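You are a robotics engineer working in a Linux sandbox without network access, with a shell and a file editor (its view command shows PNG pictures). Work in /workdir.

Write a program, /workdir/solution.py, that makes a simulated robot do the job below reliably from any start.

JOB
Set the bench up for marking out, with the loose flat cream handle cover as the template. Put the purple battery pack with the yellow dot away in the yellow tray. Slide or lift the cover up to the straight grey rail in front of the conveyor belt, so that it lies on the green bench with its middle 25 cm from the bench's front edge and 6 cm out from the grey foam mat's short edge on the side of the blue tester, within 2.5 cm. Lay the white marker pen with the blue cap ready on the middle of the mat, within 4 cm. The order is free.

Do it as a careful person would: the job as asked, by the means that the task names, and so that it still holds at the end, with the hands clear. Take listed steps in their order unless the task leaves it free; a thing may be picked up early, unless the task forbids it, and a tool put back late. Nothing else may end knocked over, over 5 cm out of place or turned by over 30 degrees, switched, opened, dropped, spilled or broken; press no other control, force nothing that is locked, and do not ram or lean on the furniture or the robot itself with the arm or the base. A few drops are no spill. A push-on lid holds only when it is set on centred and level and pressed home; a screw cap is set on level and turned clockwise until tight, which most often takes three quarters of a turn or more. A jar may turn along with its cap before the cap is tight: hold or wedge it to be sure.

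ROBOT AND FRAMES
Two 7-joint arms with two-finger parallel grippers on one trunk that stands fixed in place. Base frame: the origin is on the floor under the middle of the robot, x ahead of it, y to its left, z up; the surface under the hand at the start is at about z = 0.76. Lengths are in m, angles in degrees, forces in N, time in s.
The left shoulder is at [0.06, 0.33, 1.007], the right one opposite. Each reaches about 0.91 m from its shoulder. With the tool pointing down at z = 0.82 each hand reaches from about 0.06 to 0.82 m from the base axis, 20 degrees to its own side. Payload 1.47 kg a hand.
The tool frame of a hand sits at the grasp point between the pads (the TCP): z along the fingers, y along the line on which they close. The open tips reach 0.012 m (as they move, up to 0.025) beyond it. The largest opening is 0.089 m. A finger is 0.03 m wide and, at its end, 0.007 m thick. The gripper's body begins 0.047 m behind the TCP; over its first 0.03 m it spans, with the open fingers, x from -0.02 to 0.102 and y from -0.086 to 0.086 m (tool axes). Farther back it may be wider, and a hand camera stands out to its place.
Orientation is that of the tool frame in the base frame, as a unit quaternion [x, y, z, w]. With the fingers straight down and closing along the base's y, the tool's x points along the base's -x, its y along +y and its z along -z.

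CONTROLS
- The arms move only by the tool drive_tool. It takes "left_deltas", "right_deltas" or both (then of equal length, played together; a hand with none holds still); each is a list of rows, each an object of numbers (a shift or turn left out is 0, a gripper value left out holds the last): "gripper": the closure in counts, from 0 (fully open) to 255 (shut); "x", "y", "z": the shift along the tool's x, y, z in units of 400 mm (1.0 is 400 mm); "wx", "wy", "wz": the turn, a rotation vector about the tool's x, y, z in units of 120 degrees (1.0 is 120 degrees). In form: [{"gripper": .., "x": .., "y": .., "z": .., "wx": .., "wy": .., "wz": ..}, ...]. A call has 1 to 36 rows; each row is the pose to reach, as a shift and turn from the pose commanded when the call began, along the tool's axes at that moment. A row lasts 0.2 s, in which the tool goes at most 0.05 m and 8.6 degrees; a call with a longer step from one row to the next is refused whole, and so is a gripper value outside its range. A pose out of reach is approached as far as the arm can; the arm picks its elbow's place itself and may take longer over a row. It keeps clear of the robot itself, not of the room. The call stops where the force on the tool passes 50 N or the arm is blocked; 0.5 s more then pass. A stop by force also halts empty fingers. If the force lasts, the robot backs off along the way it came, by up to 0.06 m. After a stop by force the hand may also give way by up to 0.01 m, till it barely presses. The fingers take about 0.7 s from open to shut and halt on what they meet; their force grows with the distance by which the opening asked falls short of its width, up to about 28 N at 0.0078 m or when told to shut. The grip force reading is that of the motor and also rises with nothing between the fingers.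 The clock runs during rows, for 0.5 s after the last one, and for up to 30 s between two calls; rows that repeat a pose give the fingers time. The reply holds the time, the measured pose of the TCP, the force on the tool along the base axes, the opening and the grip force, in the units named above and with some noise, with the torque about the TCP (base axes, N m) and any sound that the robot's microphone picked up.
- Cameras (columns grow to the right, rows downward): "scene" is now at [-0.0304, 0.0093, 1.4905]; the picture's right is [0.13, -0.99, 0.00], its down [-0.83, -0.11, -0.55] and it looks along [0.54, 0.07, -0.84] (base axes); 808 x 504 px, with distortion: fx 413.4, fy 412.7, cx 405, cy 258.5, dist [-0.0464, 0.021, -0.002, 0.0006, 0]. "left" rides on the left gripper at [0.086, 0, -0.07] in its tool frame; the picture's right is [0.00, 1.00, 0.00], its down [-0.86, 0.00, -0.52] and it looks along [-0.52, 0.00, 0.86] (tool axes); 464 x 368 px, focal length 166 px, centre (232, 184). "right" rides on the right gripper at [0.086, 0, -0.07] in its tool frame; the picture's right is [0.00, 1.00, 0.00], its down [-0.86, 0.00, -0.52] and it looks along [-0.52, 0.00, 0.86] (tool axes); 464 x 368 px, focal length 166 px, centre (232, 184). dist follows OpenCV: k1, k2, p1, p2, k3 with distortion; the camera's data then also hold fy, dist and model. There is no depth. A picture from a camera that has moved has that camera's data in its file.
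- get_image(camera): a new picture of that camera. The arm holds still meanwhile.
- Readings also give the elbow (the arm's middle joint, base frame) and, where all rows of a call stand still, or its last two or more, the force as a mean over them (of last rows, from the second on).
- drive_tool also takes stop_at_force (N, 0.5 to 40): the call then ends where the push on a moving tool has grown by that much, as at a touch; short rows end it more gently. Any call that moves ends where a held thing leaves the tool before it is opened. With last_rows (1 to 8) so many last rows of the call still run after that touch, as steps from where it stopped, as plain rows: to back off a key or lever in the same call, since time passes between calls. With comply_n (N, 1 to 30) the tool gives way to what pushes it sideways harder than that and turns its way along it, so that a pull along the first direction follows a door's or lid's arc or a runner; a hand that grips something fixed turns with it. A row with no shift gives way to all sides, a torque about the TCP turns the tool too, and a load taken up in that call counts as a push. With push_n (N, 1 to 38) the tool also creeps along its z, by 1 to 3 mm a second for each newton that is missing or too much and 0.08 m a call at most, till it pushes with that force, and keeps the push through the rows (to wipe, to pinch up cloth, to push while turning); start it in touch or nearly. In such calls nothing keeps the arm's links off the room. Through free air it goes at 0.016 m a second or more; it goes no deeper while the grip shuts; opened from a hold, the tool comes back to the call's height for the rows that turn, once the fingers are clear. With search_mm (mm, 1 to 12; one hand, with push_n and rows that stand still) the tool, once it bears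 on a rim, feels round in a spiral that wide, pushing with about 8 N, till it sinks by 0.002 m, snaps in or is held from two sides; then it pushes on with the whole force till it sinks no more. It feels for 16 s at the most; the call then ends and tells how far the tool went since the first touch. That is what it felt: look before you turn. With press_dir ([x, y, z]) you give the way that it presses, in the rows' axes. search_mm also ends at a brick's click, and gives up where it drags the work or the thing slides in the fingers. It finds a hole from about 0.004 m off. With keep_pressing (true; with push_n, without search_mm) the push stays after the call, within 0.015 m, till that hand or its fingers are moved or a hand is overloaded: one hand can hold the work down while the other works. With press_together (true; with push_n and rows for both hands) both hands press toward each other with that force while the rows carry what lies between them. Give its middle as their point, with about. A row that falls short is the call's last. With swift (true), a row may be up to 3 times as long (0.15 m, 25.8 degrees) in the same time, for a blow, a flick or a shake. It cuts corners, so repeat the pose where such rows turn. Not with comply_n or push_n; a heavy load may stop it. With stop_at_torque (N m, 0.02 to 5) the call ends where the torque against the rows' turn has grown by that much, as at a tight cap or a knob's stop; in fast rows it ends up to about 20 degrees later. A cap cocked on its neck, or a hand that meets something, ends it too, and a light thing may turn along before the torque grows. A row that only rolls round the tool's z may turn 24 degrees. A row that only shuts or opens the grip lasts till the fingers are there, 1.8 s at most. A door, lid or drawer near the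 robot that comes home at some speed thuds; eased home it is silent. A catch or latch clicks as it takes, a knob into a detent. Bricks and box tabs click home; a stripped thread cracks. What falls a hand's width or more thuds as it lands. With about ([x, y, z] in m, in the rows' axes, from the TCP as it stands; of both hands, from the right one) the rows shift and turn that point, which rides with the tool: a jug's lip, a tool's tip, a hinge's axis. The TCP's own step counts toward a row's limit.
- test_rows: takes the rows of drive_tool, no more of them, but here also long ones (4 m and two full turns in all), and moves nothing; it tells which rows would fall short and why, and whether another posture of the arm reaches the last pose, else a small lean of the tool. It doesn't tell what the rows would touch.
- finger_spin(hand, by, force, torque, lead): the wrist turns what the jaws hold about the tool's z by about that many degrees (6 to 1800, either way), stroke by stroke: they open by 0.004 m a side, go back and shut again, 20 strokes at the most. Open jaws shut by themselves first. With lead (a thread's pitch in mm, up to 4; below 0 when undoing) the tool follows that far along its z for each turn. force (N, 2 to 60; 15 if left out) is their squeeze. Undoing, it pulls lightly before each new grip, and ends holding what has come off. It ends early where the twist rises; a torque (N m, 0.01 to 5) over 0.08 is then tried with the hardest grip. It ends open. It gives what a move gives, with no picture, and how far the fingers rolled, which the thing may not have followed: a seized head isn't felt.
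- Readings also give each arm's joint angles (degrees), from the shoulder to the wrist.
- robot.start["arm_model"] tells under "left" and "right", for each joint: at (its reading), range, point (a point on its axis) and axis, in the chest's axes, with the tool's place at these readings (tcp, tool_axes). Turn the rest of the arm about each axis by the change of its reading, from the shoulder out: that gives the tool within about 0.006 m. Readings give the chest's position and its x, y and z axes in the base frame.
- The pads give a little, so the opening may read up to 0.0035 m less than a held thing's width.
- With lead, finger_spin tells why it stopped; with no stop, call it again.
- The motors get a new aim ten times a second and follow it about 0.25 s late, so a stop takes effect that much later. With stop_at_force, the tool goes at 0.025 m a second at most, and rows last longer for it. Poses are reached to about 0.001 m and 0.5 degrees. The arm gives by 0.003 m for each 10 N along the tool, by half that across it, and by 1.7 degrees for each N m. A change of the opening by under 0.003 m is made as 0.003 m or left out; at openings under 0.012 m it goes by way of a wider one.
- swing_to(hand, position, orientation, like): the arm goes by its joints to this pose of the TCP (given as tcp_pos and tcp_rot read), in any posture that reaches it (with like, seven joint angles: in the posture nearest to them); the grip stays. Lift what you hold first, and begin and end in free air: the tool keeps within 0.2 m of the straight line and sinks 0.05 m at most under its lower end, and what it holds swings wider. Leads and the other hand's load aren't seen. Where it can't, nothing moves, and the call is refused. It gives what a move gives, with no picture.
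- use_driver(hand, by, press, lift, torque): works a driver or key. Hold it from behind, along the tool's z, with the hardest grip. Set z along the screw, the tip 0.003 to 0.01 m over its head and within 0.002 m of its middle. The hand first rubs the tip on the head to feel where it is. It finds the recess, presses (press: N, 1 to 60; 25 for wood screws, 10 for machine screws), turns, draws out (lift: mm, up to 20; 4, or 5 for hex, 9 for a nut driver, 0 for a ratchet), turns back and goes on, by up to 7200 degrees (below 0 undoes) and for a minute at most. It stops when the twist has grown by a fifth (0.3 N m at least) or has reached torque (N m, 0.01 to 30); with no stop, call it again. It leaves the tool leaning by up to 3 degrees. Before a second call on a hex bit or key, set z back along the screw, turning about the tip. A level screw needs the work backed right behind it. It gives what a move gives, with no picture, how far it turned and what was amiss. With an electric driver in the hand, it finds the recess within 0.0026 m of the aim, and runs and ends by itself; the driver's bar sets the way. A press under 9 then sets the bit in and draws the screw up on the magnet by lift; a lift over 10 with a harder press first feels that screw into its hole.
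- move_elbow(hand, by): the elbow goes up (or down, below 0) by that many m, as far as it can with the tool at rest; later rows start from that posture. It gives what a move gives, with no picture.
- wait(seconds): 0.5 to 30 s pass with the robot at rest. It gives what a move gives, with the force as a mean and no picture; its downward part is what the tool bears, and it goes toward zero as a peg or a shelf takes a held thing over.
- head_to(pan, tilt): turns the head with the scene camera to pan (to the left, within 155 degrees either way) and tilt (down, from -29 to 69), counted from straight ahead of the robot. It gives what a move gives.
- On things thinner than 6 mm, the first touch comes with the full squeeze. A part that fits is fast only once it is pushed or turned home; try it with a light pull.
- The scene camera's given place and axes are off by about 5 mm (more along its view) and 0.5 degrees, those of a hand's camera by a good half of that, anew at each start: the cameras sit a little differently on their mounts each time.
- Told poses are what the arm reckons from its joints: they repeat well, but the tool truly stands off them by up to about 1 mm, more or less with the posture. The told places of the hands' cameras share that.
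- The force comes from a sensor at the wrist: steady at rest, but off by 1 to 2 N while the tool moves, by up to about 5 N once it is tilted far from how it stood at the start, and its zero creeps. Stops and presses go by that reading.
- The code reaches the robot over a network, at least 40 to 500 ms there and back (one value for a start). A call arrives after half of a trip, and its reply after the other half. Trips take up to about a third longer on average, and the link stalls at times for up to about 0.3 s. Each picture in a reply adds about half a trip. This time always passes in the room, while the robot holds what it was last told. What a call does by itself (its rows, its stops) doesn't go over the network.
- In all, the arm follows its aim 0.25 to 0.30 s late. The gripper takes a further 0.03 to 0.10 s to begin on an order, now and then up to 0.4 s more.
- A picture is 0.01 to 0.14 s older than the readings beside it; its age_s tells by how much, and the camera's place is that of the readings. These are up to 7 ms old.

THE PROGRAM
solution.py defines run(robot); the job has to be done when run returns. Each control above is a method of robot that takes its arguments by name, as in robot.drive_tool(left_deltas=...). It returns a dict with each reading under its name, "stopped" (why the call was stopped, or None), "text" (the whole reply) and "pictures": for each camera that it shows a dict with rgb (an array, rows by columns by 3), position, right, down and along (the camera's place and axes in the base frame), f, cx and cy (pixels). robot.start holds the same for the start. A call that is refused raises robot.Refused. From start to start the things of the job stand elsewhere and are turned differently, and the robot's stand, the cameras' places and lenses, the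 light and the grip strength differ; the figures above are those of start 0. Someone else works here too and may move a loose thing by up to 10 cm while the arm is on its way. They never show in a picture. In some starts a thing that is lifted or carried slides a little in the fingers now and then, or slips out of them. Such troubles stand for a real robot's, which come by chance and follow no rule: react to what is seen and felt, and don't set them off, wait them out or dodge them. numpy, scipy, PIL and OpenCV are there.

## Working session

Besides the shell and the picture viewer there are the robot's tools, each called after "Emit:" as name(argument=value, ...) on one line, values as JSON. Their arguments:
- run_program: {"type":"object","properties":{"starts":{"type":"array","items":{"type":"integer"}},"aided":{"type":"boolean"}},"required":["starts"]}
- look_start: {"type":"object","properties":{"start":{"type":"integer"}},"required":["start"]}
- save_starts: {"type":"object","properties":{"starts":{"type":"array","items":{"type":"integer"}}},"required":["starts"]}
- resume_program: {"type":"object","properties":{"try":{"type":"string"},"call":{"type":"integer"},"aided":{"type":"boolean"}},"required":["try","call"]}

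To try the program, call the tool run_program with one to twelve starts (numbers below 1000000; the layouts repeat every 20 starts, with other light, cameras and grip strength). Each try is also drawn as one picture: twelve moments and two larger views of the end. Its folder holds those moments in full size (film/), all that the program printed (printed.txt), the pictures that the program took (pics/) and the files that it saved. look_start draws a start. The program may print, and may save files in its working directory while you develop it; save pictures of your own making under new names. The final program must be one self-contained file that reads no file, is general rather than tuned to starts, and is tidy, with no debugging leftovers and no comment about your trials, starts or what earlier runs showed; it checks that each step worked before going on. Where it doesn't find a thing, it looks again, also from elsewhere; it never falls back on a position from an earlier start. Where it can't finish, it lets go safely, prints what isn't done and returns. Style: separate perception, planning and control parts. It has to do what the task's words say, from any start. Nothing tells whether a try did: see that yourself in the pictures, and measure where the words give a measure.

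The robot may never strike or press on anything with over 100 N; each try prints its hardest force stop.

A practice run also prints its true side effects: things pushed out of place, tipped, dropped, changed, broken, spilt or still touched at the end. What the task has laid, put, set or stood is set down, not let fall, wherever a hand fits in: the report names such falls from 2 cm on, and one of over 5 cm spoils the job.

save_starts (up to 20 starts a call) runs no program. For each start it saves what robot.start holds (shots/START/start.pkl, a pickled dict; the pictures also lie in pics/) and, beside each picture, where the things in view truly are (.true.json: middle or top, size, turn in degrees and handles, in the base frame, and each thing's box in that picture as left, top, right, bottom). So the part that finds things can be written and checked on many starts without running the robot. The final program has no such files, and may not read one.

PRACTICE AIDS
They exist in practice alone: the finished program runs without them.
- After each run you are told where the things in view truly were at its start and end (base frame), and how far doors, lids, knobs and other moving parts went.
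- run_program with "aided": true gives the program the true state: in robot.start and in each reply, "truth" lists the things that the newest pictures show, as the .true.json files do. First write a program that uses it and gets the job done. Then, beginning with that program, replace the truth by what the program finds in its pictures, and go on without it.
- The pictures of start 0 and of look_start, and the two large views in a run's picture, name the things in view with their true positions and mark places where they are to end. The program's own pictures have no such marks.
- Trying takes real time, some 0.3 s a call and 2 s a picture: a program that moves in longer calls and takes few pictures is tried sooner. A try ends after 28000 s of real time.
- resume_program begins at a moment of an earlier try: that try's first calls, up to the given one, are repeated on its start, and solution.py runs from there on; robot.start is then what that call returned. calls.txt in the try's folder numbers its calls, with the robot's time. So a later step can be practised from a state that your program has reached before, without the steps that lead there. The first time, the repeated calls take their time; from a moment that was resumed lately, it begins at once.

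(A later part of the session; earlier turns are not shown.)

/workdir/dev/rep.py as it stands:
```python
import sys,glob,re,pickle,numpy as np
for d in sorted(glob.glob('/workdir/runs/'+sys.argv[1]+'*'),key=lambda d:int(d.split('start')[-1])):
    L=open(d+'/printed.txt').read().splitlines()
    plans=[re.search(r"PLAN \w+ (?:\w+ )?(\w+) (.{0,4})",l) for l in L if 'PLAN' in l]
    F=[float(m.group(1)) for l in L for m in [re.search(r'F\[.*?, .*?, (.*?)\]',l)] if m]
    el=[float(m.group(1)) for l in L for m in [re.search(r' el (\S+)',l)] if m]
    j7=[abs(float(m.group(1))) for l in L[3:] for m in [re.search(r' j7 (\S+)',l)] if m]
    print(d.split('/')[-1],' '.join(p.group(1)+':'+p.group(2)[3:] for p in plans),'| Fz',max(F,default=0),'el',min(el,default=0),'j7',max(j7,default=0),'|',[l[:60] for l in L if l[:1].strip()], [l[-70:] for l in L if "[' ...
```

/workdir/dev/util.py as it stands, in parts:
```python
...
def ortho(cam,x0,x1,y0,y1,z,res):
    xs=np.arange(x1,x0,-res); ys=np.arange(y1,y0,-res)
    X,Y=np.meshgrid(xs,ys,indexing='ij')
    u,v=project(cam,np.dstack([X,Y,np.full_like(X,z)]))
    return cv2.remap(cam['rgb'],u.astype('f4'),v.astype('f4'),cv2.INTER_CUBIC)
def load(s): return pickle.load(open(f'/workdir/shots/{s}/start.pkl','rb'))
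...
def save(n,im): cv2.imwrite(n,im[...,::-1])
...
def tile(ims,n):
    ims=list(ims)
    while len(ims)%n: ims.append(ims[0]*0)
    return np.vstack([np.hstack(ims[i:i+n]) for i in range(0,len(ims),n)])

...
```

Emit:
run_program(starts=[25,33,41,42,44,47,50,54,56,57])

```text
start 25: the program ran to its end; ended at 130 s after 76 calls; force stops 0; side effects: none; picture: runs/008_start25/film.png
truly, at the start (base frame, m): yellow dotted pack middle [0.56, 0.127, 0.774], turned -127.0 degrees; returns tray top [0.462, -0.236, 0.762], turned -130.0 degrees; handle cover middle [0.4, 0.204, 0.771], turned -90.0 degrees; rail right of the mat top [0.595, 0.015, 0.76], turned -90.0 degrees; marker pen middle [0.56, 0.27, 0.774], turned -90.0 degrees; foam mat top [0.47, 0.24, 0.765], turned -90.0 degrees; backing paper middle [0.473, -0.008, 0.761], its own corners [[0.457, -0.019, 0.76], [0.473, -0.027, 0.76], [0.487, 0.002, 0.768], [0.472, 0.011, 0.763]], 100% lying open; backing paper middle [0.504, -0.023, 0.761], its own corners [[0.49, -0.018, 0.76], [0.499, -0.037, 0.76], [0.516, -0.027, 0.767], [0.509, -0.009, 0.76]], 100% lying open; backing paper middle [0.504, 0.012, 0.761], its own corners [[0.506, 0.027, 0.76], [0.488, 0.014, 0.76], [0.502, -0.002, 0.767], [0.519, 0.009, 0.76]], 100% lying open; returns tray middle [0.462, -0.236, 0.775], turned -130.0 degrees; tester power switch middle [0.523, -0.293, 0.807], turned to -0.0 degrees (shut 0.0, open 24.0); right flap of the carton of battery packs middle [0.472, 0.514, 0.922], turned to 170.1 degrees (shut 0.0, open 170.0); red dotted pack middle [0.45, -0.287, 0.773], turned -47.0 degrees; test button middle [0.526, -0.375, 0.809], slid to -0.0 (shut 0.0, open 0.004); battery pack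 middle [0.492, 0.488, 0.793], turned 170.0 degrees; battery pack middle [0.445, 0.479, 0.769], turned -117.0 degrees
truly, at the end (base frame, m): yellow dotted pack middle [0.485, -0.193, 0.773], turned 140.0 degrees; returns tray top [0.462, -0.236, 0.762], turned -130.0 degrees; handle cover middle [0.602, -0.019, 0.766], turned 179.0 degrees; rail right of the mat top [0.595, 0.015, 0.76], turned -90.0 degrees; marker pen middle [0.471, 0.244, 0.774], turned -89.0 degrees; foam mat top [0.47, 0.24, 0.765], turned -90.0 degrees; right flap of the carton of battery packs middle [0.472, 0.514, 0.922], turned to 170.1 degrees (shut 0.0, open 170.0); battery pack middle [0.456, 0.604, 0.885], turned -78.0 degrees; near flap of the carton of battery packs middle [0.283, 0.681, 0.963], turned to 92.0 degrees (shut 0.0, open 120.0); battery pack middle [0.49, 0.641, 0.886], turned 123.0 degrees; battery pack middle [0.52, 0.608, 0.874], turned -67.0 degrees; battery pack middle [0.546, 0.639, 0.894], turned -2.0 degrees; battery pack middle [0.408, 0.643, 0.855], turned 60.0 degrees; gauge vane middle [0.475, -0.7, 0.894], turned to 0.0 degrees (shut 0.0, open 360.0); battery pack middle [0.386, 0.634, 0.837], turned 38.0 degrees; battery pack middle [0.458, 0.668, 0.854], turned 74.0 degrees
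truly, parts that move: tester power switch turns from 0 (shut) to 24 (open) degrees: -0 at the start, -0 to -0 on the way, -0 at the end; right flap of the carton of battery packs turns from 0 (shut) to 170 (open) degrees: 170.1 at the start, 170.1 to 170.1 on the way, 170.1 at the end; test button slides from 0 (shut) to 4 (open) mm: -0 at the start, -0 to -0 on the way, -0 at the end; near flap of the carton of battery packs turns from 0 (shut) to 120 (open) degrees: 92 at the start, 92 to 92 on the way, 92 at the end; gauge vane turns from 0 (shut) to 360 (open) degrees: 0 at the start, 0 to 0 on the way, 0 at the end; charger power switch turns from 0 (shut) to 24 (open) degrees: -0 at the start, -0 to -0 on the way, -0 at the end; fan button slides from 0 (shut) to 1 (open) mm: -0 at the start, -0 to -0 on the way, -0 at the end

start 33: the program ran to its end; ended at 176 s after 87 calls; force stops 0; side effects: none; picture: runs/008_start33/film.png
truly, at the start (base frame, m): yellow dotted pack middle [0.473, 0.163, 0.774], turned -124.0 degrees; returns tray top [0.39, -0.221, 0.762], turned -148.0 degrees; handle cover middle [0.419, 0.314, 0.771], turned -90.0 degrees; rail right of the mat top [0.545, 0.015, 0.76], turned -90.0 degrees; marker pen middle [0.326, 0.143, 0.774], turned 126.0 degrees; foam mat top [0.42, 0.24, 0.765], turned -90.0 degrees; backing paper middle [0.454, -0.022, 0.761], its own corners [[0.44, -0.018, 0.76], [0.449, -0.037, 0.76], [0.466, -0.027, 0.767], [0.459, -0.009, 0.76]], 100% lying open; backing paper middle [0.423, -0.008, 0.761], its own corners [[0.407, -0.019, 0.76], [0.423, -0.027, 0.76], [0.437, 0.002, 0.768], [0.422, 0.011, 0.763]], 100% lying open; backing paper middle [0.454, 0.012, 0.761],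 its own corners [[0.456, 0.027, 0.76], [0.438, 0.014, 0.76], [0.452, -0.002, 0.767], [0.469, 0.009, 0.76]], 100% lying open; right flap of the carton of battery packs middle [0.422, 0.514, 0.922], turned to 170.1 degrees (shut 0.0, open 170.0); returns tray middle [0.39, -0.221, 0.775], turned -148.0 degrees; tester power switch middle [0.473, -0.293, 0.807], turned to -0.0 degrees (shut 0.0, open 24.0); red dotted pack middle [0.363, -0.266, 0.773], turned -65.0 degrees; battery pack middle [0.442, 0.488, 0.793], turned 170.0 degrees; battery pack middle [0.395, 0.479, 0.769], turned -117.0 degrees; test button middle [0.476, -0.375, 0.809], slid to -0.0 (shut 0.0, open 0.004)
truly, at the end (base frame, m): yellow dotted pack middle [0.424, -0.187, 0.773], turned 122.0 degrees; returns tray top [0.39, -0.221, 0.762], turned -148.0 degrees; handle cover middle [0.549, -0.019, 0.766], turned 179.0 degrees; rail right of the mat top [0.545, 0.015, 0.76], turned -90.0 degrees; marker pen middle [0.422, 0.245, 0.774], turned 124.0 degrees; foam mat top [0.42, 0.24, 0.765], turned -90.0 degrees; right flap of the carton of battery packs middle [0.422, 0.514, 0.922], turned to 170.1 degrees (shut 0.0, open 170.0); battery pack middle [0.406, 0.604, 0.885], turned -78.0 degrees; battery pack middle [0.47, 0.608, 0.874], turned -67.0 degrees; battery pack middle [0.44, 0.641, 0.886], turned 123.0 degrees; battery pack middle [0.496, 0.639, 0.894], turned -2.0 degrees; battery pack middle [0.54, 0.62, 0.875], turned 53.0 degrees; far flap of the carton of battery packs middle [0.607, 0.674, 0.962], turned to 81.0 degrees (shut 0.0, open 120.0); gauge vane middle [0.425, -0.7, 0.894], turned to 0.0 degrees (shut 0.0, open 360.0); battery plug middle [0.32, 0.633, 0.865], turned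 112.0 degrees; near flap of the carton of battery packs middle [0.233, 0.681, 0.963], turned to 92.0 degrees (shut 0.0, open 120.0)
truly, parts that move: right flap of the carton of battery packs turns from 0 (shut) to 170 (open) degrees: 170.1 at the start, 170.1 to 170.1 on the way, 170.1 at the end; tester power switch turns from 0 (shut) to 24 (open) degrees: -0 at the start, -0 to -0 on the way, -0 at the end; test button slides from 0 (shut) to 4 (open) mm: -0 at the start, -0 to -0 on the way, -0 at the end; far flap of the carton of battery packs turns from 0 (shut) to 120 (open) degrees: 81 at the start, 81 to 81 on the way, 81 at the end; near flap of the carton of battery packs turns from 0 (shut) to 120 (open) degrees: 92 at the start, 92 to 92 on the way, 92 at the end; charger power switch turns from 0 (shut) to 24 (open) degrees: -0 at the start, -0 to -0 on the way, -0 at the end; air gauge power switch turns from 0 (shut) to 24 (open) degrees: -0 at the start, -0 to -0 on the way, -0 at the end; fan button slides from 0 (shut) to 1 (open) mm: -0 at the start, -0 to -0 on the way, -0 at the end

start 41: the program ran to its end; ended at 171 s after 85 calls; force stops 0; side effects: none; picture: runs/008_start41/film.png
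truly, at the start (base frame, m): yellow dotted pack middle [0.368, 0.218, 0.774], turned 162.0 degrees; returns tray top [0.481, -0.209, 0.762], turned -144.0 degrees; handle cover middle [0.434, 0.317, 0.771], turned -90.0 degrees; rail right of the mat top [0.595, 0.015, 0.76], turned -90.0 degrees; marker pen middle [0.516, 0.161, 0.774], turned 53.0 degrees; foam mat top [0.47, 0.24, 0.765], turned -90.0 degrees; right flap of the carton of battery packs middle [0.472, 0.514, 0.922], turned to 170.1 degrees (shut 0.0, open 170.0); battery plug middle [0.534, 0.592, 0.903], turned 56.0 degrees; battery pack middle [0.492, 0.488, 0.793], turned 170.0 degrees; battery pack middle [0.456, 0.604, 0.885], turned -78.0 degrees; battery pack middle [0.52, 0.608, 0.874], turned -67.0 degrees; battery pack middle [0.448, 0.526, 0.788], turned -90.0 degrees; battery pack middle [0.445, 0.479, 0.769], turned -117.0 degrees; battery pack middle [0.559, 0.516, 0.787], turned -108.0 degrees; battery pack middle [0.49, 0.641, 0.886], turned 123.0 degrees; battery pack middle [0.546, 0.639, 0.894], turned -2.0 degrees
truly, at the end (base frame, m): yellow dotted pack middle [0.515, -0.172, 0.773], turned 126.0 degrees; returns tray top [0.481, -0.209, 0.762], turned -144.0 degrees; handle cover middle [0.597, -0.019, 0.766], turned -180.0 degrees; rail right of the mat top [0.595, 0.015, 0.76], turned -90.0 degrees; marker pen middle [0.469, 0.249, 0.774], turned 54.0 degrees; foam mat top [0.47, 0.24, 0.765], turned -90.0 degrees; right flap of the carton of battery packs middle [0.472, 0.514, 0.922], turned to 170.1 degrees (shut 0.0, open 170.0); battery pack middle [0.456, 0.604, 0.885], turned -78.0 degrees; near flap of the carton of battery packs middle [0.283, 0.681,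 0.963], turned to 92.0 degrees (shut 0.0, open 120.0); battery pack middle [0.49, 0.641, 0.886], turned 123.0 degrees; battery pack middle [0.52, 0.608, 0.874], turned -67.0 degrees; battery pack middle [0.546, 0.639, 0.894], turned -2.0 degrees; battery pack middle [0.408, 0.643, 0.855], turned 60.0 degrees; gauge vane middle [0.475, -0.7, 0.894], turned to 0.0 degrees (shut 0.0, open 360.0); battery pack middle [0.386, 0.634, 0.837], turned 38.0 degrees; battery pack middle [0.458, 0.668, 0.854], turned 74.0 degrees
truly, parts that move: right flap of the carton of battery packs turns from 0 (shut) to 170 (open) degrees: 170.1 at the start, 170.1 to 170.1 on the way, 170.1 at the end; tester power switch turns from 0 (shut) to 24 (open) degrees: -0 at the start, -0 to -0 on the way, -0 at the end; near flap of the carton of battery packs turns from 0 (shut) to 120 (open) degrees: 92 at the start, 92 to 92 on the way, 92 at the end; gauge vane turns from 0 (shut) to 360 (open) degrees: 0 at the start, 0 to 0 on the way, 0 at the end; charger power switch turns from 0 (shut) to 24 (open) degrees: -0 at the start, -0 to -0 on the way, -0 at the end; test button slides from 0 (shut) to 4 (open) mm: -0 at the start, -0 to -0 on the way, -0 at the end

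start 42: the program ran to its end; ended at 149 s after 81 calls; force stops 0; side effects: none; picture: runs/008_start42/film.png
truly, at the start (base frame, m): yellow dotted pack middle [0.46, 0.078, 0.774], turned 171.0 degrees; returns tray top [0.547, -0.209, 0.762], turned -151.0 degrees; handle cover middle [0.433, 0.16, 0.771], turned -90.0 degrees; rail right of the mat top [0.645, 0.015, 0.76], turned -90.0 degrees; marker pen middle [0.436, 0.315, 0.774], turned -133.0 degrees; foam mat top [0.52, 0.24, 0.765], turned -90.0 degrees; red dotted pack middle [0.517, -0.252, 0.773], turned -68.0 degrees; right flap of the carton of battery packs middle [0.522, 0.514, 0.922], turned to 170.1 degrees (shut 0.0, open 170.0); returns tray middle [0.547, -0.209, 0.775], turned -151.0 degrees; tester power switch middle [0.573, -0.293, 0.807], turned to -0.0 degrees (shut 0.0, open 24.0); backing paper middle [0.523, -0.008, 0.761], its own corners [[0.507, -0.019, 0.76], [0.523, -0.027, 0.76], [0.537, 0.002, 0.768], [0.522, 0.011, 0.763]], 100% lying open; backing paper middle [0.554, -0.022, 0.761], its own corners [[0.54, -0.018, 0.76], [0.549, -0.036, 0.76], [0.566, -0.027, 0.767], [0.559, -0.008, 0.76]], 100% lying open; backing paper middle [0.554, 0.012, 0.761], its own corners [[0.556, 0.027, 0.76], [0.538, 0.014, 0.76], [0.552, -0.002, 0.767], [0.569, 0.01, 0.76]], 100% lying open; test button middle [0.576, -0.375, 0.809], slid to -0.0 (shut 0.0, open 0.004); battery pack middle [0.495, 0.479, 0.769], turned -117.0 degrees; battery pack middle [0.542, 0.488, 0.793], turned 170.0 degrees
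truly, at the end (base frame, m): yellow dotted pack middle [0.58, -0.178, 0.773], turned 118.0 degrees; returns tray top [0.547, -0.209, 0.762], turned -151.0 degrees; handle cover middle [0.649, -0.02, 0.766], turned 180.0 degrees; rail right of the mat top [0.645, 0.015, 0.76], turned -90.0 degrees; marker pen middle [0.519, 0.25, 0.774], turned -133.0 degrees; foam mat top [0.52, 0.24, 0.765], turned -90.0 degrees; right flap of the carton of battery packs middle [0.522, 0.514, 0.922], turned to 170.1 degrees (shut 0.0, open 170.0); near flap of the carton of battery packs middle [0.333, 0.682, 0.963], turned to 92.0 degrees (shut 0.0, open 120.0); battery pack middle [0.506, 0.604, 0.885], turned -78.0 degrees; battery pack middle [0.54, 0.641, 0.886], turned 123.0 degrees; battery pack middle [0.458, 0.644, 0.855], turned 60.0 degrees; battery pack middle [0.57, 0.608, 0.874], turned -67.0 degrees; battery pack middle [0.371, 0.652, 0.851], turned 87.0 degrees; battery pack middle [0.435, 0.634, 0.837], turned 38.0 degrees; battery pack middle [0.596, 0.64, 0.894], turned -2.0 degrees; battery pack middle [0.401, 0.702, 0.874], turned 31.0 degrees
truly, parts that move: right flap of the carton of battery packs turns from 0 (shut) to 170 (open) degrees: 170.1 at the start, 170.1 to 170.1 on the way, 170.1 at the end; tester power switch turns from 0 (shut) to 24 (open) degrees: -0 at the start, -0 to -0 on the way, -0 at the end; test button slides from 0 (shut) to 4 (open) mm: -0 at the start, -0 to -0 on the way, -0 at the end; near flap of the carton of battery packs turns from 0 (shut) to 120 (open) degrees: 92 at the start, 92 to 92 on the way, 92 at the end; gauge vane turns from 0 (shut) to 360 (open) degrees: 0 at the start, 0 to 0 on the way, 0 at the end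; charger power switch turns from 0 (shut) to 24 (open) degrees: -0 at the start, -0 to -0 on the way, -0 at the end; fan button slides from 0 (shut) to 1 (open) mm: -0 at the start, -0 to -0 on the way, -0 at the end

start 44: the program ran to its end; ended at 191 s after 93 calls; force stops 0; side effects: none; picture: runs/008_start44/film.png
truly, at the start (base frame, m): yellow dotted pack middle [0.433, -0.018, 0.774], turned 167.0 degrees; returns tray top [0.462, -0.284, 0.762], turned -87.0 degrees; handle cover middle [0.599, 0.082, 0.771], turned -90.0 degrees; rail right of the mat top [0.645, -0.085, 0.76], turned -90.0 degrees; marker pen middle [0.532, 0.284, 0.774], turned -178.0 degrees; foam mat top [0.52, 0.14, 0.765], turned -90.0 degrees; right flap of the carton of battery packs middle [0.522, 0.414, 0.922], turned to 170.1 degrees (shut 0.0, open 170.0); battery pack middle [0.542, 0.388, 0.793], turned 170.0 degrees; battery pack middle [0.495, 0.379, 0.769], turned -117.0 degrees; returns tray middle [0.462, -0.284, 0.775], turned -87.0 degrees; battery pack middle [0.498, 0.426, 0.788], turned -90.0 degrees; battery pack middle [0.506, 0.504, 0.885], turned -78.0 degrees; battery pack middle [0.529, 0.418, 0.769], turned 82.0 degrees; red dotted pack middle [0.487, -0.33, 0.773], turned -4.0 degrees; backing paper middle [0.523, -0.108, 0.761], its own corners [[0.507, -0.119, 0.76], [0.523, -0.127, 0.76], [0.537, -0.098, 0.768], [0.522, -0.089, 0.763]], 100% lying open; battery pack middle [0.609, 0.416, 0.787], turned -108.0 degrees
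truly, at the end (base frame, m): yellow dotted pack middle [0.45, -0.237, 0.773], turned -177.0 degrees; returns tray top [0.462, -0.284, 0.762], turned -87.0 degrees; handle cover middle [0.649, -0.114, 0.766], turned 1.0 degrees; rail right of the mat top [0.645, -0.085, 0.76], turned -90.0 degrees; marker pen middle [0.52, 0.143, 0.773], turned -178.0 degrees; foam mat top [0.52, 0.14, 0.765], turned -90.0 degrees; near flap of the carton of battery packs middle [0.333, 0.581, 0.963], turned to 92.0 degrees (shut 0.0, open 120.0); right flap of the carton of battery packs middle [0.522, 0.414, 0.922], turned to 170.1 degrees (shut 0.0, open 170.0); battery pack middle [0.506, 0.504, 0.885], turned -78.0 degrees; battery pack middle [0.54, 0.541, 0.886], turned 123.0 degrees; battery pack middle [0.401, 0.602, 0.874], turned 31.0 degrees; battery pack middle [0.458, 0.543, 0.855], turned 60.0 degrees; battery pack middle [0.371, 0.552, 0.851], turned 87.0 degrees; battery pack middle [0.474, 0.602, 0.867], turned -178.0 degrees; battery pack middle [0.372, 0.523, 0.84], turned -79.0 degrees; battery pack middle [0.436, 0.534, 0.837], turned 38.0 degrees
truly, parts that move: right flap of the carton of battery packs turns from 0 (shut) to 170 (open) degrees: 170.1 at the start, 170.1 to 170.1 on the way, 170.1 at the end; tester power switch turns from 0 (shut) to 24 (open) degrees: -0 at the start, -0 to -0 on the way, -0 at the end; near flap of the carton of battery packs turns from 0 (shut) to 120 (open) degrees: 92 at the start, 92 to 92 on the way, 92 at the end; test button slides from 0 (shut) to 4 (open) mm: -0 at the start, -0 to -0 on the way, -0 at the end; charger power switch turns from 0 (shut) to 24 (open) degrees: -0 at the start, -0 to -0 on the way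, -0 at the end

start 47: the program ran to its end; ended at 140 s after 78 calls; force stops 0; side effects: none; picture: runs/008_start47/film.png
truly, at the start (base frame, m): yellow dotted pack middle [0.385, 0.2, 0.774], turned -31.0 degrees; returns tray top [0.456, -0.28, 0.762], turned -129.0 degrees; handle cover middle [0.554, 0.072, 0.771], turned -90.0 degrees; rail right of the mat top [0.595, -0.035, 0.76], turned -90.0 degrees; marker pen middle [0.587, 0.191, 0.774], turned 106.0 degrees; foam mat top [0.47, 0.19, 0.765], turned -90.0 degrees; right flap of the carton of battery packs middle [0.472, 0.464, 0.922], turned to 170.1 degrees (shut 0.0, open 170.0); battery pack middle [0.492, 0.438, 0.793], turned 170.0 degrees; battery pack middle [0.445, 0.429, 0.769], turned -117.0 degrees; battery pack middle [0.448, 0.476, 0.788], turned -90.0 degrees; backing paper middle [0.473, -0.058, 0.761], its own corners [[0.457, -0.069, 0.76], [0.473, -0.077, 0.76], [0.487, -0.048, 0.768], [0.472, -0.039, 0.763]], 100% lying open; backing paper middle [0.504, -0.073, 0.761], its own corners [[0.49, -0.068, 0.76], [0.499, -0.087, 0.76], [0.516, -0.077, 0.767], [0.509, -0.059, 0.76]], 100% lying open; battery plug middle [0.534, 0.542, 0.903], turned 56.0 degrees; battery pack middle [0.48, 0.468, 0.769], turned 82.0 degrees; battery pack middle [0.456, 0.554, 0.885], turned -78.0 degrees; backing paper middle [0.504, -0.038, 0.761], its own corners [[0.506, -0.023, 0.76], [0.488, -0.036, 0.76], [0.502, -0.052, 0.767], [0.519, -0.041, 0.76]], 100% lying open
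truly, at the end (base frame, m): yellow dotted pack middle [0.477, -0.238, 0.773], turned 141.0 degrees; returns tray top [0.456, -0.28, 0.762], turned -129.0 degrees; handle cover middle [0.598, -0.061, 0.766], turned 0.0 degrees; rail right of the mat top [0.595, -0.035, 0.76], turned -90.0 degrees; marker pen middle [0.473, 0.198, 0.774], turned 105.0 degrees; foam mat top [0.47, 0.19, 0.765], turned -90.0 degrees; right flap of the carton of battery packs middle [0.472, 0.464, 0.922], turned to 170.1 degrees (shut 0.0, open 170.0); battery pack middle [0.456, 0.554, 0.885], turned -78.0 degrees; near flap of the carton of battery packs middle [0.283, 0.631, 0.963], turned to 92.0 degrees (shut 0.0, open 120.0); battery pack middle [0.49, 0.591, 0.886], turned 123.0 degrees; battery pack middle [0.52, 0.558, 0.874], turned -67.0 degrees; battery pack middle [0.546, 0.589, 0.894], turned -2.0 degrees; battery pack middle [0.408, 0.593, 0.855], turned 60.0 degrees; battery pack middle [0.458, 0.618, 0.854], turned 74.0 degrees; battery pack middle [0.424, 0.652, 0.867], turned -178.0 degrees; battery pack middle [0.386, 0.584, 0.837], turned 38.0 degrees
truly, parts that move: right flap of the carton of battery packs turns from 0 (shut) to 170 (open) degrees: 170.1 at the start, 170.1 to 170.1 on the way, 170.1 at the end; tester power switch turns from 0 (shut) to 24 (open) degrees: -0 at the start, -0 to -0 on the way, -0 at the end; near flap of the carton of battery packs turns from 0 (shut) to 120 (open) degrees: 92 at the start, 92 to 92 on the way, 92 at the end; test button slides from 0 (shut) to 4 (open) mm: -0 at the start, -0 to -0 on the way, -0 at the end; charger power switch turns from 0 (shut) to 24 (open) degrees: -0 at the start, -0 to -0 on the way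, -0 at the end

start 50: the program ran to its end; ended at 127 s after 77 calls; force stops 0; side effects: none; picture: runs/008_start50/film.png
truly, at the start (base frame, m): yellow dotted pack middle [0.462, 0.076, 0.774], turned -63.0 degrees; returns tray top [0.566, -0.2, 0.762], turned 18.0 degrees; handle cover middle [0.57, 0.175, 0.771], turned -90.0 degrees; rail right of the mat top [0.645, 0.015, 0.76], turned -90.0 degrees; marker pen middle [0.574, 0.35, 0.774], turned -92.0 degrees; foam mat top [0.52, 0.24, 0.765], turned -90.0 degrees; right flap of the carton of battery packs middle [0.522, 0.514, 0.922], turned to 170.1 degrees (shut 0.0, open 170.0); battery pack middle [0.542, 0.488, 0.793], turned 170.0 degrees; battery pack middle [0.495, 0.479, 0.769], turned -117.0 degrees; battery pack middle [0.506, 0.604, 0.885], turned -78.0 degrees; battery pack middle [0.498, 0.526, 0.788], turned -90.0 degrees; battery pack middle [0.57, 0.608, 0.874], turned -67.0 degrees; battery pack middle [0.53, 0.518, 0.769], turned 82.0 degrees; battery pack middle [0.609, 0.516, 0.787], turned -108.0 degrees; backing paper middle [0.523, -0.008, 0.761], its own corners [[0.507, -0.019, 0.76], [0.523, -0.027, 0.76], [0.537, 0.002, 0.768], [0.522, 0.011, 0.763]], 100% lying open; battery pack middle [0.54, 0.641, 0.886], turned 123.0 degrees
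truly, at the end (base frame, m): yellow dotted pack middle [0.525, -0.225, 0.773], turned -72.0 degrees; returns tray top [0.566, -0.2, 0.762], turned 18.0 degrees; handle cover middle [0.65, -0.022, 0.766], turned -180.0 degrees; rail right of the mat top [0.645, 0.015, 0.76], turned -90.0 degrees; marker pen middle [0.518, 0.243, 0.774], turned -91.0 degrees; foam mat top [0.52, 0.24, 0.765], turned -90.0 degrees; right flap of the carton of battery packs middle [0.522, 0.514, 0.922], turned to 170.1 degrees (shut 0.0, open 170.0); near flap of the carton of battery packs middle [0.333, 0.681, 0.963], turned to 92.0 degrees (shut 0.0, open 120.0); battery pack middle [0.506, 0.604, 0.885], turned -78.0 degrees; battery pack middle [0.54, 0.641, 0.886], turned 123.0 degrees; battery pack middle [0.458, 0.643, 0.855], turned 60.0 degrees; battery pack middle [0.57, 0.608, 0.874], turned -67.0 degrees; battery pack middle [0.371, 0.652, 0.851], turned 87.0 degrees; battery pack middle [0.436, 0.634, 0.837], turned 38.0 degrees; battery pack middle [0.596, 0.639, 0.894], turned -2.0 degrees; gauge vane middle [0.525, -0.7, 0.894], turned to 0.0 degrees (shut 0.0, open 360.0)
truly, parts that move: right flap of the carton of battery packs turns from 0 (shut) to 170 (open) degrees: 170.1 at the start, 170.1 to 170.1 on the way, 170.1 at the end; tester power switch turns from 0 (shut) to 24 (open) degrees: -0 at the start, -0 to -0 on the way, -0 at the end; near flap of the carton of battery packs turns from 0 (shut) to 120 (open) degrees: 92 at the start, 92 to 92 on the way, 92 at the end; gauge vane turns from 0 (shut) to 360 (open) degrees: 0 at the start, 0 to 0 on the way, 0 at the end; charger power switch turns from 0 (shut) to 24 (open) degrees: -0 at the start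, -0 to -0 on the way, -0 at the end; test button slides from 0 (shut) to 4 (open) mm: -0 at the start, -0 to -0 on the way, -0 at the end; fan button slides from 0 (shut) to 1 (open) mm: -0 at the start, -0 to -0 on the way, -0 at the end

start 54: the program ran to its end; ended at 127 s after 78 calls; force stops 0; side effects: none; picture: runs/008_start54/film.png
truly, at the start (base frame, m): yellow dotted pack middle [0.472, 0.066, 0.774], turned -170.0 degrees; returns tray top [0.44, -0.216, 0.762], turned -90.0 degrees; handle cover middle [0.426, 0.212, 0.771], turned -90.0 degrees; rail right of the mat top [0.595, -0.035, 0.76], turned -90.0 degrees; marker pen middle [0.358, 0.108, 0.774], turned -83.0 degrees; foam mat top [0.47, 0.19, 0.765], turned -90.0 degrees; returns tray middle [0.44, -0.216, 0.775], turned -90.0 degrees; red dotted pack middle [0.463, -0.263, 0.773], turned -7.0 degrees; backing paper middle [0.473, -0.058, 0.761], its own corners [[0.457, -0.069, 0.76], [0.473, -0.077, 0.76], [0.487, -0.048, 0.768], [0.472, -0.039, 0.763]], 100% lying open; backing paper middle [0.504, -0.073, 0.761], its own corners [[0.49, -0.068, 0.76], [0.499, -0.087, 0.76], [0.516, -0.077, 0.767], [0.509, -0.059, 0.76]], 100% lying open; tester power switch middle [0.523, -0.343, 0.807], turned to -0.0 degrees (shut 0.0, open 24.0); backing paper middle [0.504, -0.038, 0.761], its own corners [[0.507, -0.023, 0.76], [0.488, -0.035, 0.76], [0.5, -0.051, 0.767], [0.519, -0.042, 0.761]], 100% lying open; right flap of the carton of battery packs middle [0.472, 0.464, 0.922], turned to 170.1 degrees (shut 0.0, open 170.0); test button middle [0.526, -0.425, 0.809], slid to -0.0 (shut 0.0, open 0.004); battery pack middle [0.492, 0.438, 0.793], turned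 170.0 degrees; battery pack middle [0.445, 0.429, 0.769], turned -117.0 degrees
truly, at the end (base frame, m): yellow dotted pack middle [0.43, -0.167, 0.773], turned -180.0 degrees; returns tray top [0.44, -0.216, 0.762], turned -90.0 degrees; handle cover middle [0.601, -0.071, 0.766], turned 180.0 degrees; rail right of the mat top [0.595, -0.035, 0.76], turned -90.0 degrees; marker pen middle [0.468, 0.195, 0.774], turned -83.0 degrees; foam mat top [0.47, 0.19, 0.765], turned -90.0 degrees; right flap of the carton of battery packs middle [0.472, 0.464, 0.922], turned to 170.1 degrees (shut 0.0, open 170.0); battery pack middle [0.456, 0.554, 0.885], turned -78.0 degrees; near flap of the carton of battery packs middle [0.283, 0.631, 0.963], turned to 92.0 degrees (shut 0.0, open 120.0); battery pack middle [0.49, 0.591, 0.886], turned 123.0 degrees; battery pack middle [0.52, 0.558, 0.874], turned -67.0 degrees; battery pack middle [0.546, 0.589, 0.894], turned -2.0 degrees; battery pack middle [0.408, 0.593, 0.855], turned 60.0 degrees; battery pack middle [0.458, 0.618, 0.854], turned 74.0 degrees; battery pack middle [0.424, 0.652, 0.867], turned -178.0 degrees; battery pack middle [0.386, 0.584, 0.837], turned 38.0 degrees
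truly, parts that move: tester power switch turns from 0 (shut) to 24 (open) degrees: -0 at the start, -0 to -0 on the way, -0 at the end; right flap of the carton of battery packs turns from 0 (shut) to 170 (open) degrees: 170.1 at the start, 170.1 to 170.1 on the way, 170.1 at the end; test button slides from 0 (shut) to 4 (open) mm: -0 at the start, -0 to -0 on the way, -0 at the end; near flap of the carton of battery packs turns from 0 (shut) to 120 (open) degrees: 92 at the start, 92 to 92 on the way, 92 at the end; charger power switch turns from 0 (shut) to 24 (open) degrees: -0 at the start, -0 to -0 on the way, -0 at the end; gauge vane turns from 0 (shut) to 360 (open) degrees: 0 at the start, 0 to 0 on the way, 0 at the end; fan button slides from 0 (shut) to 1 (open) mm: -0 at the start, -0 to -0 on the way, -0 at the end

start 56: the program ran to its end; ended at 159 s after 89 calls; force stops 0; side effects: none; picture: runs/008_start56/film.png
truly, at the start (base frame, m): yellow dotted pack middle [0.361, 0.138, 0.774], turned 35.0 degrees; returns tray top [0.468, -0.258, 0.762], turned -111.0 degrees; handle cover middle [0.508, 0.08, 0.771], turned -90.0 degrees; rail right of the mat top [0.595, -0.035, 0.76], turned -90.0 degrees; marker pen middle [0.444, 0.307, 0.774], turned -64.0 degrees; foam mat top [0.47, 0.19, 0.765], turned -90.0 degrees; backing paper middle [0.473, -0.058, 0.761], its own corners [[0.457, -0.069, 0.76], [0.473, -0.077, 0.76], [0.487, -0.048, 0.768], [0.472, -0.039, 0.763]], 100% lying open; backing paper middle [0.504, -0.073, 0.761], its own corners [[0.49, -0.068, 0.76], [0.499, -0.087, 0.76], [0.516, -0.077, 0.767], [0.509, -0.059, 0.76]], 100% lying open; backing paper middle [0.504, -0.038, 0.761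], its own corners [[0.506, -0.023, 0.76], [0.488, -0.036, 0.76], [0.502, -0.052, 0.767], [0.519, -0.041, 0.76]], 100% lying open; right flap of the carton of battery packs middle [0.472, 0.464, 0.922], turned to 170.1 degrees (shut 0.0, open 170.0); returns tray middle [0.468, -0.258, 0.775], turned -111.0 degrees; red dotted pack middle [0.473, -0.31, 0.773], turned -28.0 degrees; tester power switch middle [0.523, -0.343, 0.807], turned to -0.0 degrees (shut 0.0, open 24.0); battery pack middle [0.492, 0.438, 0.793], turned 170.0 degrees; battery pack middle [0.456, 0.554, 0.885], turned -78.0 degrees; plug of the yellow dotted pack middle [0.302, 0.204, 0.741], turned 55.0 degrees
truly, at the end (base frame, m): yellow dotted pack middle [0.475, -0.208, 0.773], turned 160.0 degrees; returns tray top [0.468, -0.258, 0.762], turned -111.0 degrees; handle cover middle [0.602, -0.062, 0.766], turned 1.0 degrees; rail right of the mat top [0.595, -0.035, 0.76], turned -90.0 degrees; marker pen middle [0.466, 0.195, 0.774], turned -61.0 degrees; foam mat top [0.47, 0.19, 0.765], turned -90.0 degrees; right flap of the carton of battery packs middle [0.472, 0.464, 0.922], turned to 170.1 degrees (shut 0.0, open 170.0); battery pack middle [0.456, 0.554, 0.885], turned -78.0 degrees; near flap of the carton of battery packs middle [0.283, 0.631, 0.963], turned to 92.0 degrees (shut 0.0, open 120.0); battery pack middle [0.49, 0.591, 0.886], turned 123.0 degrees; battery pack middle [0.52, 0.558, 0.874], turned -67.0 degrees; battery pack middle [0.546, 0.589, 0.894], turned -2.0 degrees; battery pack middle [0.408, 0.593, 0.855], turned 60.0 degrees; battery pack middle [0.458, 0.618, 0.854], turned 74.0 degrees; battery pack middle [0.424, 0.652, 0.867], turned -178.0 degrees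; battery pack middle [0.386, 0.584, 0.837], turned 38.0 degrees
truly, parts that move: right flap of the carton of battery packs turns from 0 (shut) to 170 (open) degrees: 170.1 at the start, 170.1 to 170.1 on the way, 170.1 at the end; tester power switch turns from 0 (shut) to 24 (open) degrees: -0 at the start, -0 to -0 on the way, -0 at the end; near flap of the carton of battery packs turns from 0 (shut) to 120 (open) degrees: 92 at the start, 92 to 92 on the way, 92 at the end; test button slides from 0 (shut) to 4 (open) mm: -0 at the start, -0 to -0 on the way, -0 at the end; charger power switch turns from 0 (shut) to 24 (open) degrees: -0 at the start, -0 to -0 on the way, -0 at the end

start 57: the program ran to its end; ended at 159 s after 75 calls; force stops 0; side effects: none; picture: runs/008_start57/film.png
truly, at the start (base frame, m): yellow dotted pack middle [0.419, 0.0, 0.774], turned -127.0 degrees; returns tray top [0.539, -0.316, 0.763], turned -175.0 degrees; handle cover middle [0.387, 0.073, 0.771], turned -90.0 degrees; rail right of the mat top [0.595, -0.085, 0.76], turned -90.0 degrees; marker pen middle [0.567, 0.067, 0.774], turned -150.0 degrees; foam mat top [0.47, 0.14, 0.765], turned -90.0 degrees; backing paper middle [0.473, -0.108, 0.761], its own corners [[0.457, -0.119, 0.76], [0.473, -0.127, 0.76], [0.487, -0.098, 0.768], [0.472, -0.089, 0.763]], 100% lying open; backing paper middle [0.504, -0.123, 0.761], its own corners [[0.49, -0.118, 0.76], [0.499, -0.137, 0.76], [0.516, -0.127, 0.767], [0.509, -0.109, 0.76]], 100% lying open; right flap of the carton of battery packs middle [0.472, 0.414, 0.922], turned to 170.1 degrees (shut 0.0, open 170.0); backing paper middle [0.504, -0.088, 0.761], its own corners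 [[0.506, -0.073, 0.76], [0.488, -0.086, 0.76], [0.502, -0.102, 0.767], [0.519, -0.091, 0.76]], 100% lying open; red dotted pack middle [0.494, -0.343, 0.774], turned -92.0 degrees; returns tray middle [0.539, -0.316, 0.776], turned -175.0 degrees; tester power switch middle [0.523, -0.393, 0.807], turned to -0.0 degrees (shut 0.0, open 24.0); battery pack middle [0.492, 0.388, 0.793], turned 170.0 degrees; battery pack middle [0.445, 0.379, 0.769], turned -117.0 degrees; test button middle [0.526, -0.475, 0.809], slid to -0.0 (shut 0.0, open 0.004)
truly, at the end (base frame, m): yellow dotted pack middle [0.581, -0.3, 0.774], turned 96.0 degrees; returns tray top [0.539, -0.316, 0.763], turned -175.0 degrees; handle cover middle [0.598, -0.116, 0.766], turned 0.0 degrees; rail right of the mat top [0.595, -0.085, 0.76], turned -90.0 degrees; marker pen middle [0.473, 0.142, 0.774], turned -151.0 degrees; foam mat top [0.47, 0.14, 0.765], turned -90.0 degrees; right flap of the carton of battery packs middle [0.472, 0.414, 0.922], turned to 170.1 degrees (shut 0.0, open 170.0); near flap of the carton of battery packs middle [0.283, 0.581, 0.963], turned to 92.0 degrees (shut 0.0, open 120.0); battery pack middle [0.456, 0.504, 0.885], turned -78.0 degrees; battery pack middle [0.49, 0.541, 0.886], turned 123.0 degrees; battery pack middle [0.546, 0.539, 0.894], turned -2.0 degrees; battery pack middle [0.52, 0.508, 0.874], turned -67.0 degrees; battery pack middle [0.408, 0.543, 0.855], turned 60.0 degrees; battery pack middle [0.424, 0.602, 0.867], turned -178.0 degrees; battery pack middle [0.351, 0.602, 0.874], turned 31.0 degrees; battery pack middle [0.458, 0.568, 0.854], turned 74.0 degrees
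truly, parts that move: right flap of the carton of battery packs turns from 0 (shut) to 170 (open) degrees: 170.1 at the start, 170.1 to 170.1 on the way, 170.1 at the end; tester power switch turns from 0 (shut) to 24 (open) degrees: -0 at the start, -0 to -0 on the way, -0 at the end; test button slides from 0 (shut) to 4 (open) mm: -0 at the start, -0 to -0 on the way, -0 at the end; near flap of the carton of battery packs turns from 0 (shut) to 120 (open) degrees: 92 at the start, 92 to 92 on the way, 92 at the end; charger power switch turns from 0 (shut) to 24 (open) degrees: -0 at the start, -0 to -0 on the way, -0 at the end
```

```bash
cd /workdir/dev; python3 rep.py 008; cat > ends.py <<'E'
import sys,glob,pickle,cv2,numpy as np
sys.path.insert(0,'/workdir/dev')
from util import ortho,tile,save
ims=[]
for d in sorted(glob.glob('/workdir/runs/'+sys.argv[1]+'*'),key=lambda d:int(d.split('start')[-1])):
    q=pickle.load(open(sorted(glob.glob(d+'/q*scene.pkl'))[-1],'rb'))
    im=ortho(q['pic'],0.28,0.74,-0.45,0.5,0.77,0.0016); cv2.putText(im,d.split('start')[-1],(5,280),0,0.7,(255,255,255),2); ims.append(im)
save('o.png',tile(ims,3))
E
python3 ends.py 008
```

```text
008_start25 pack:l cover:l pen:l | Fz 2.0 el 1.146 j7 126.8 | ['Done: the pack is in the tray, the cover at the rail and the'] []
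008_start33 pack:l cover:l cover:l pen:l | Fz 2.4 el 1.1529 j7 130.8 | ['handle cover: the fingers did not close on it as planned', 'Done: the pack is in the tray, the cover at the rail and the'] []
008_start41 pack:r cover:l pen:l pen:l | Fz 1.6 el 1.1709 j7 127.3 | ['Done: the pack is in the tray, the cover at the rail and the'] []
008_start42 pack:r cover:l pen:l | Fz 0.9 el 1.1309 j7 120.8 | ['Done: the pack is in the tray, the cover at the rail and the'] []
008_start44 pack:r cover:r pen:l pen:l | Fz 2.1 el 1.135 j7 117.4 | ['marker pen: the left arm was stopped: stopped in row 5 (left', 'Done: the pack is in the tray, the cover at the rail and the'] []
008_start47 pack:r cover:r pen:l | Fz 2.1 el 1.161 j7 145.2 | ['Done: the pack is in the tray, the cover at the rail and the'] []
008_start50 pack:r cover:l pen:l | Fz 0.8 el 1.1312 j7 121.6 | ['Done: the pack is in the tray, the cover at the rail and the'] []
008_start54 pack:r cover:l pen:l | Fz 2.1 el 1.139 j7 124.0 | ['Done: the pack is in the tray, the cover at the rail and the'] []
008_start56 pack:r cover:r cover:r pen:l | Fz 0.8 el 1.166 j7 126.6 | ['handle cover: the right arm was stopped: stopped in row 5 (r', 'Done: the pack is in the tray, the cover at the rail and the'] []
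008_start57 pack:r cover:r pen:l | Fz 2.3 el 1.208 j7 119.4 | ['Done: the pack is in the tray, the cover at the rail and the'] []
```

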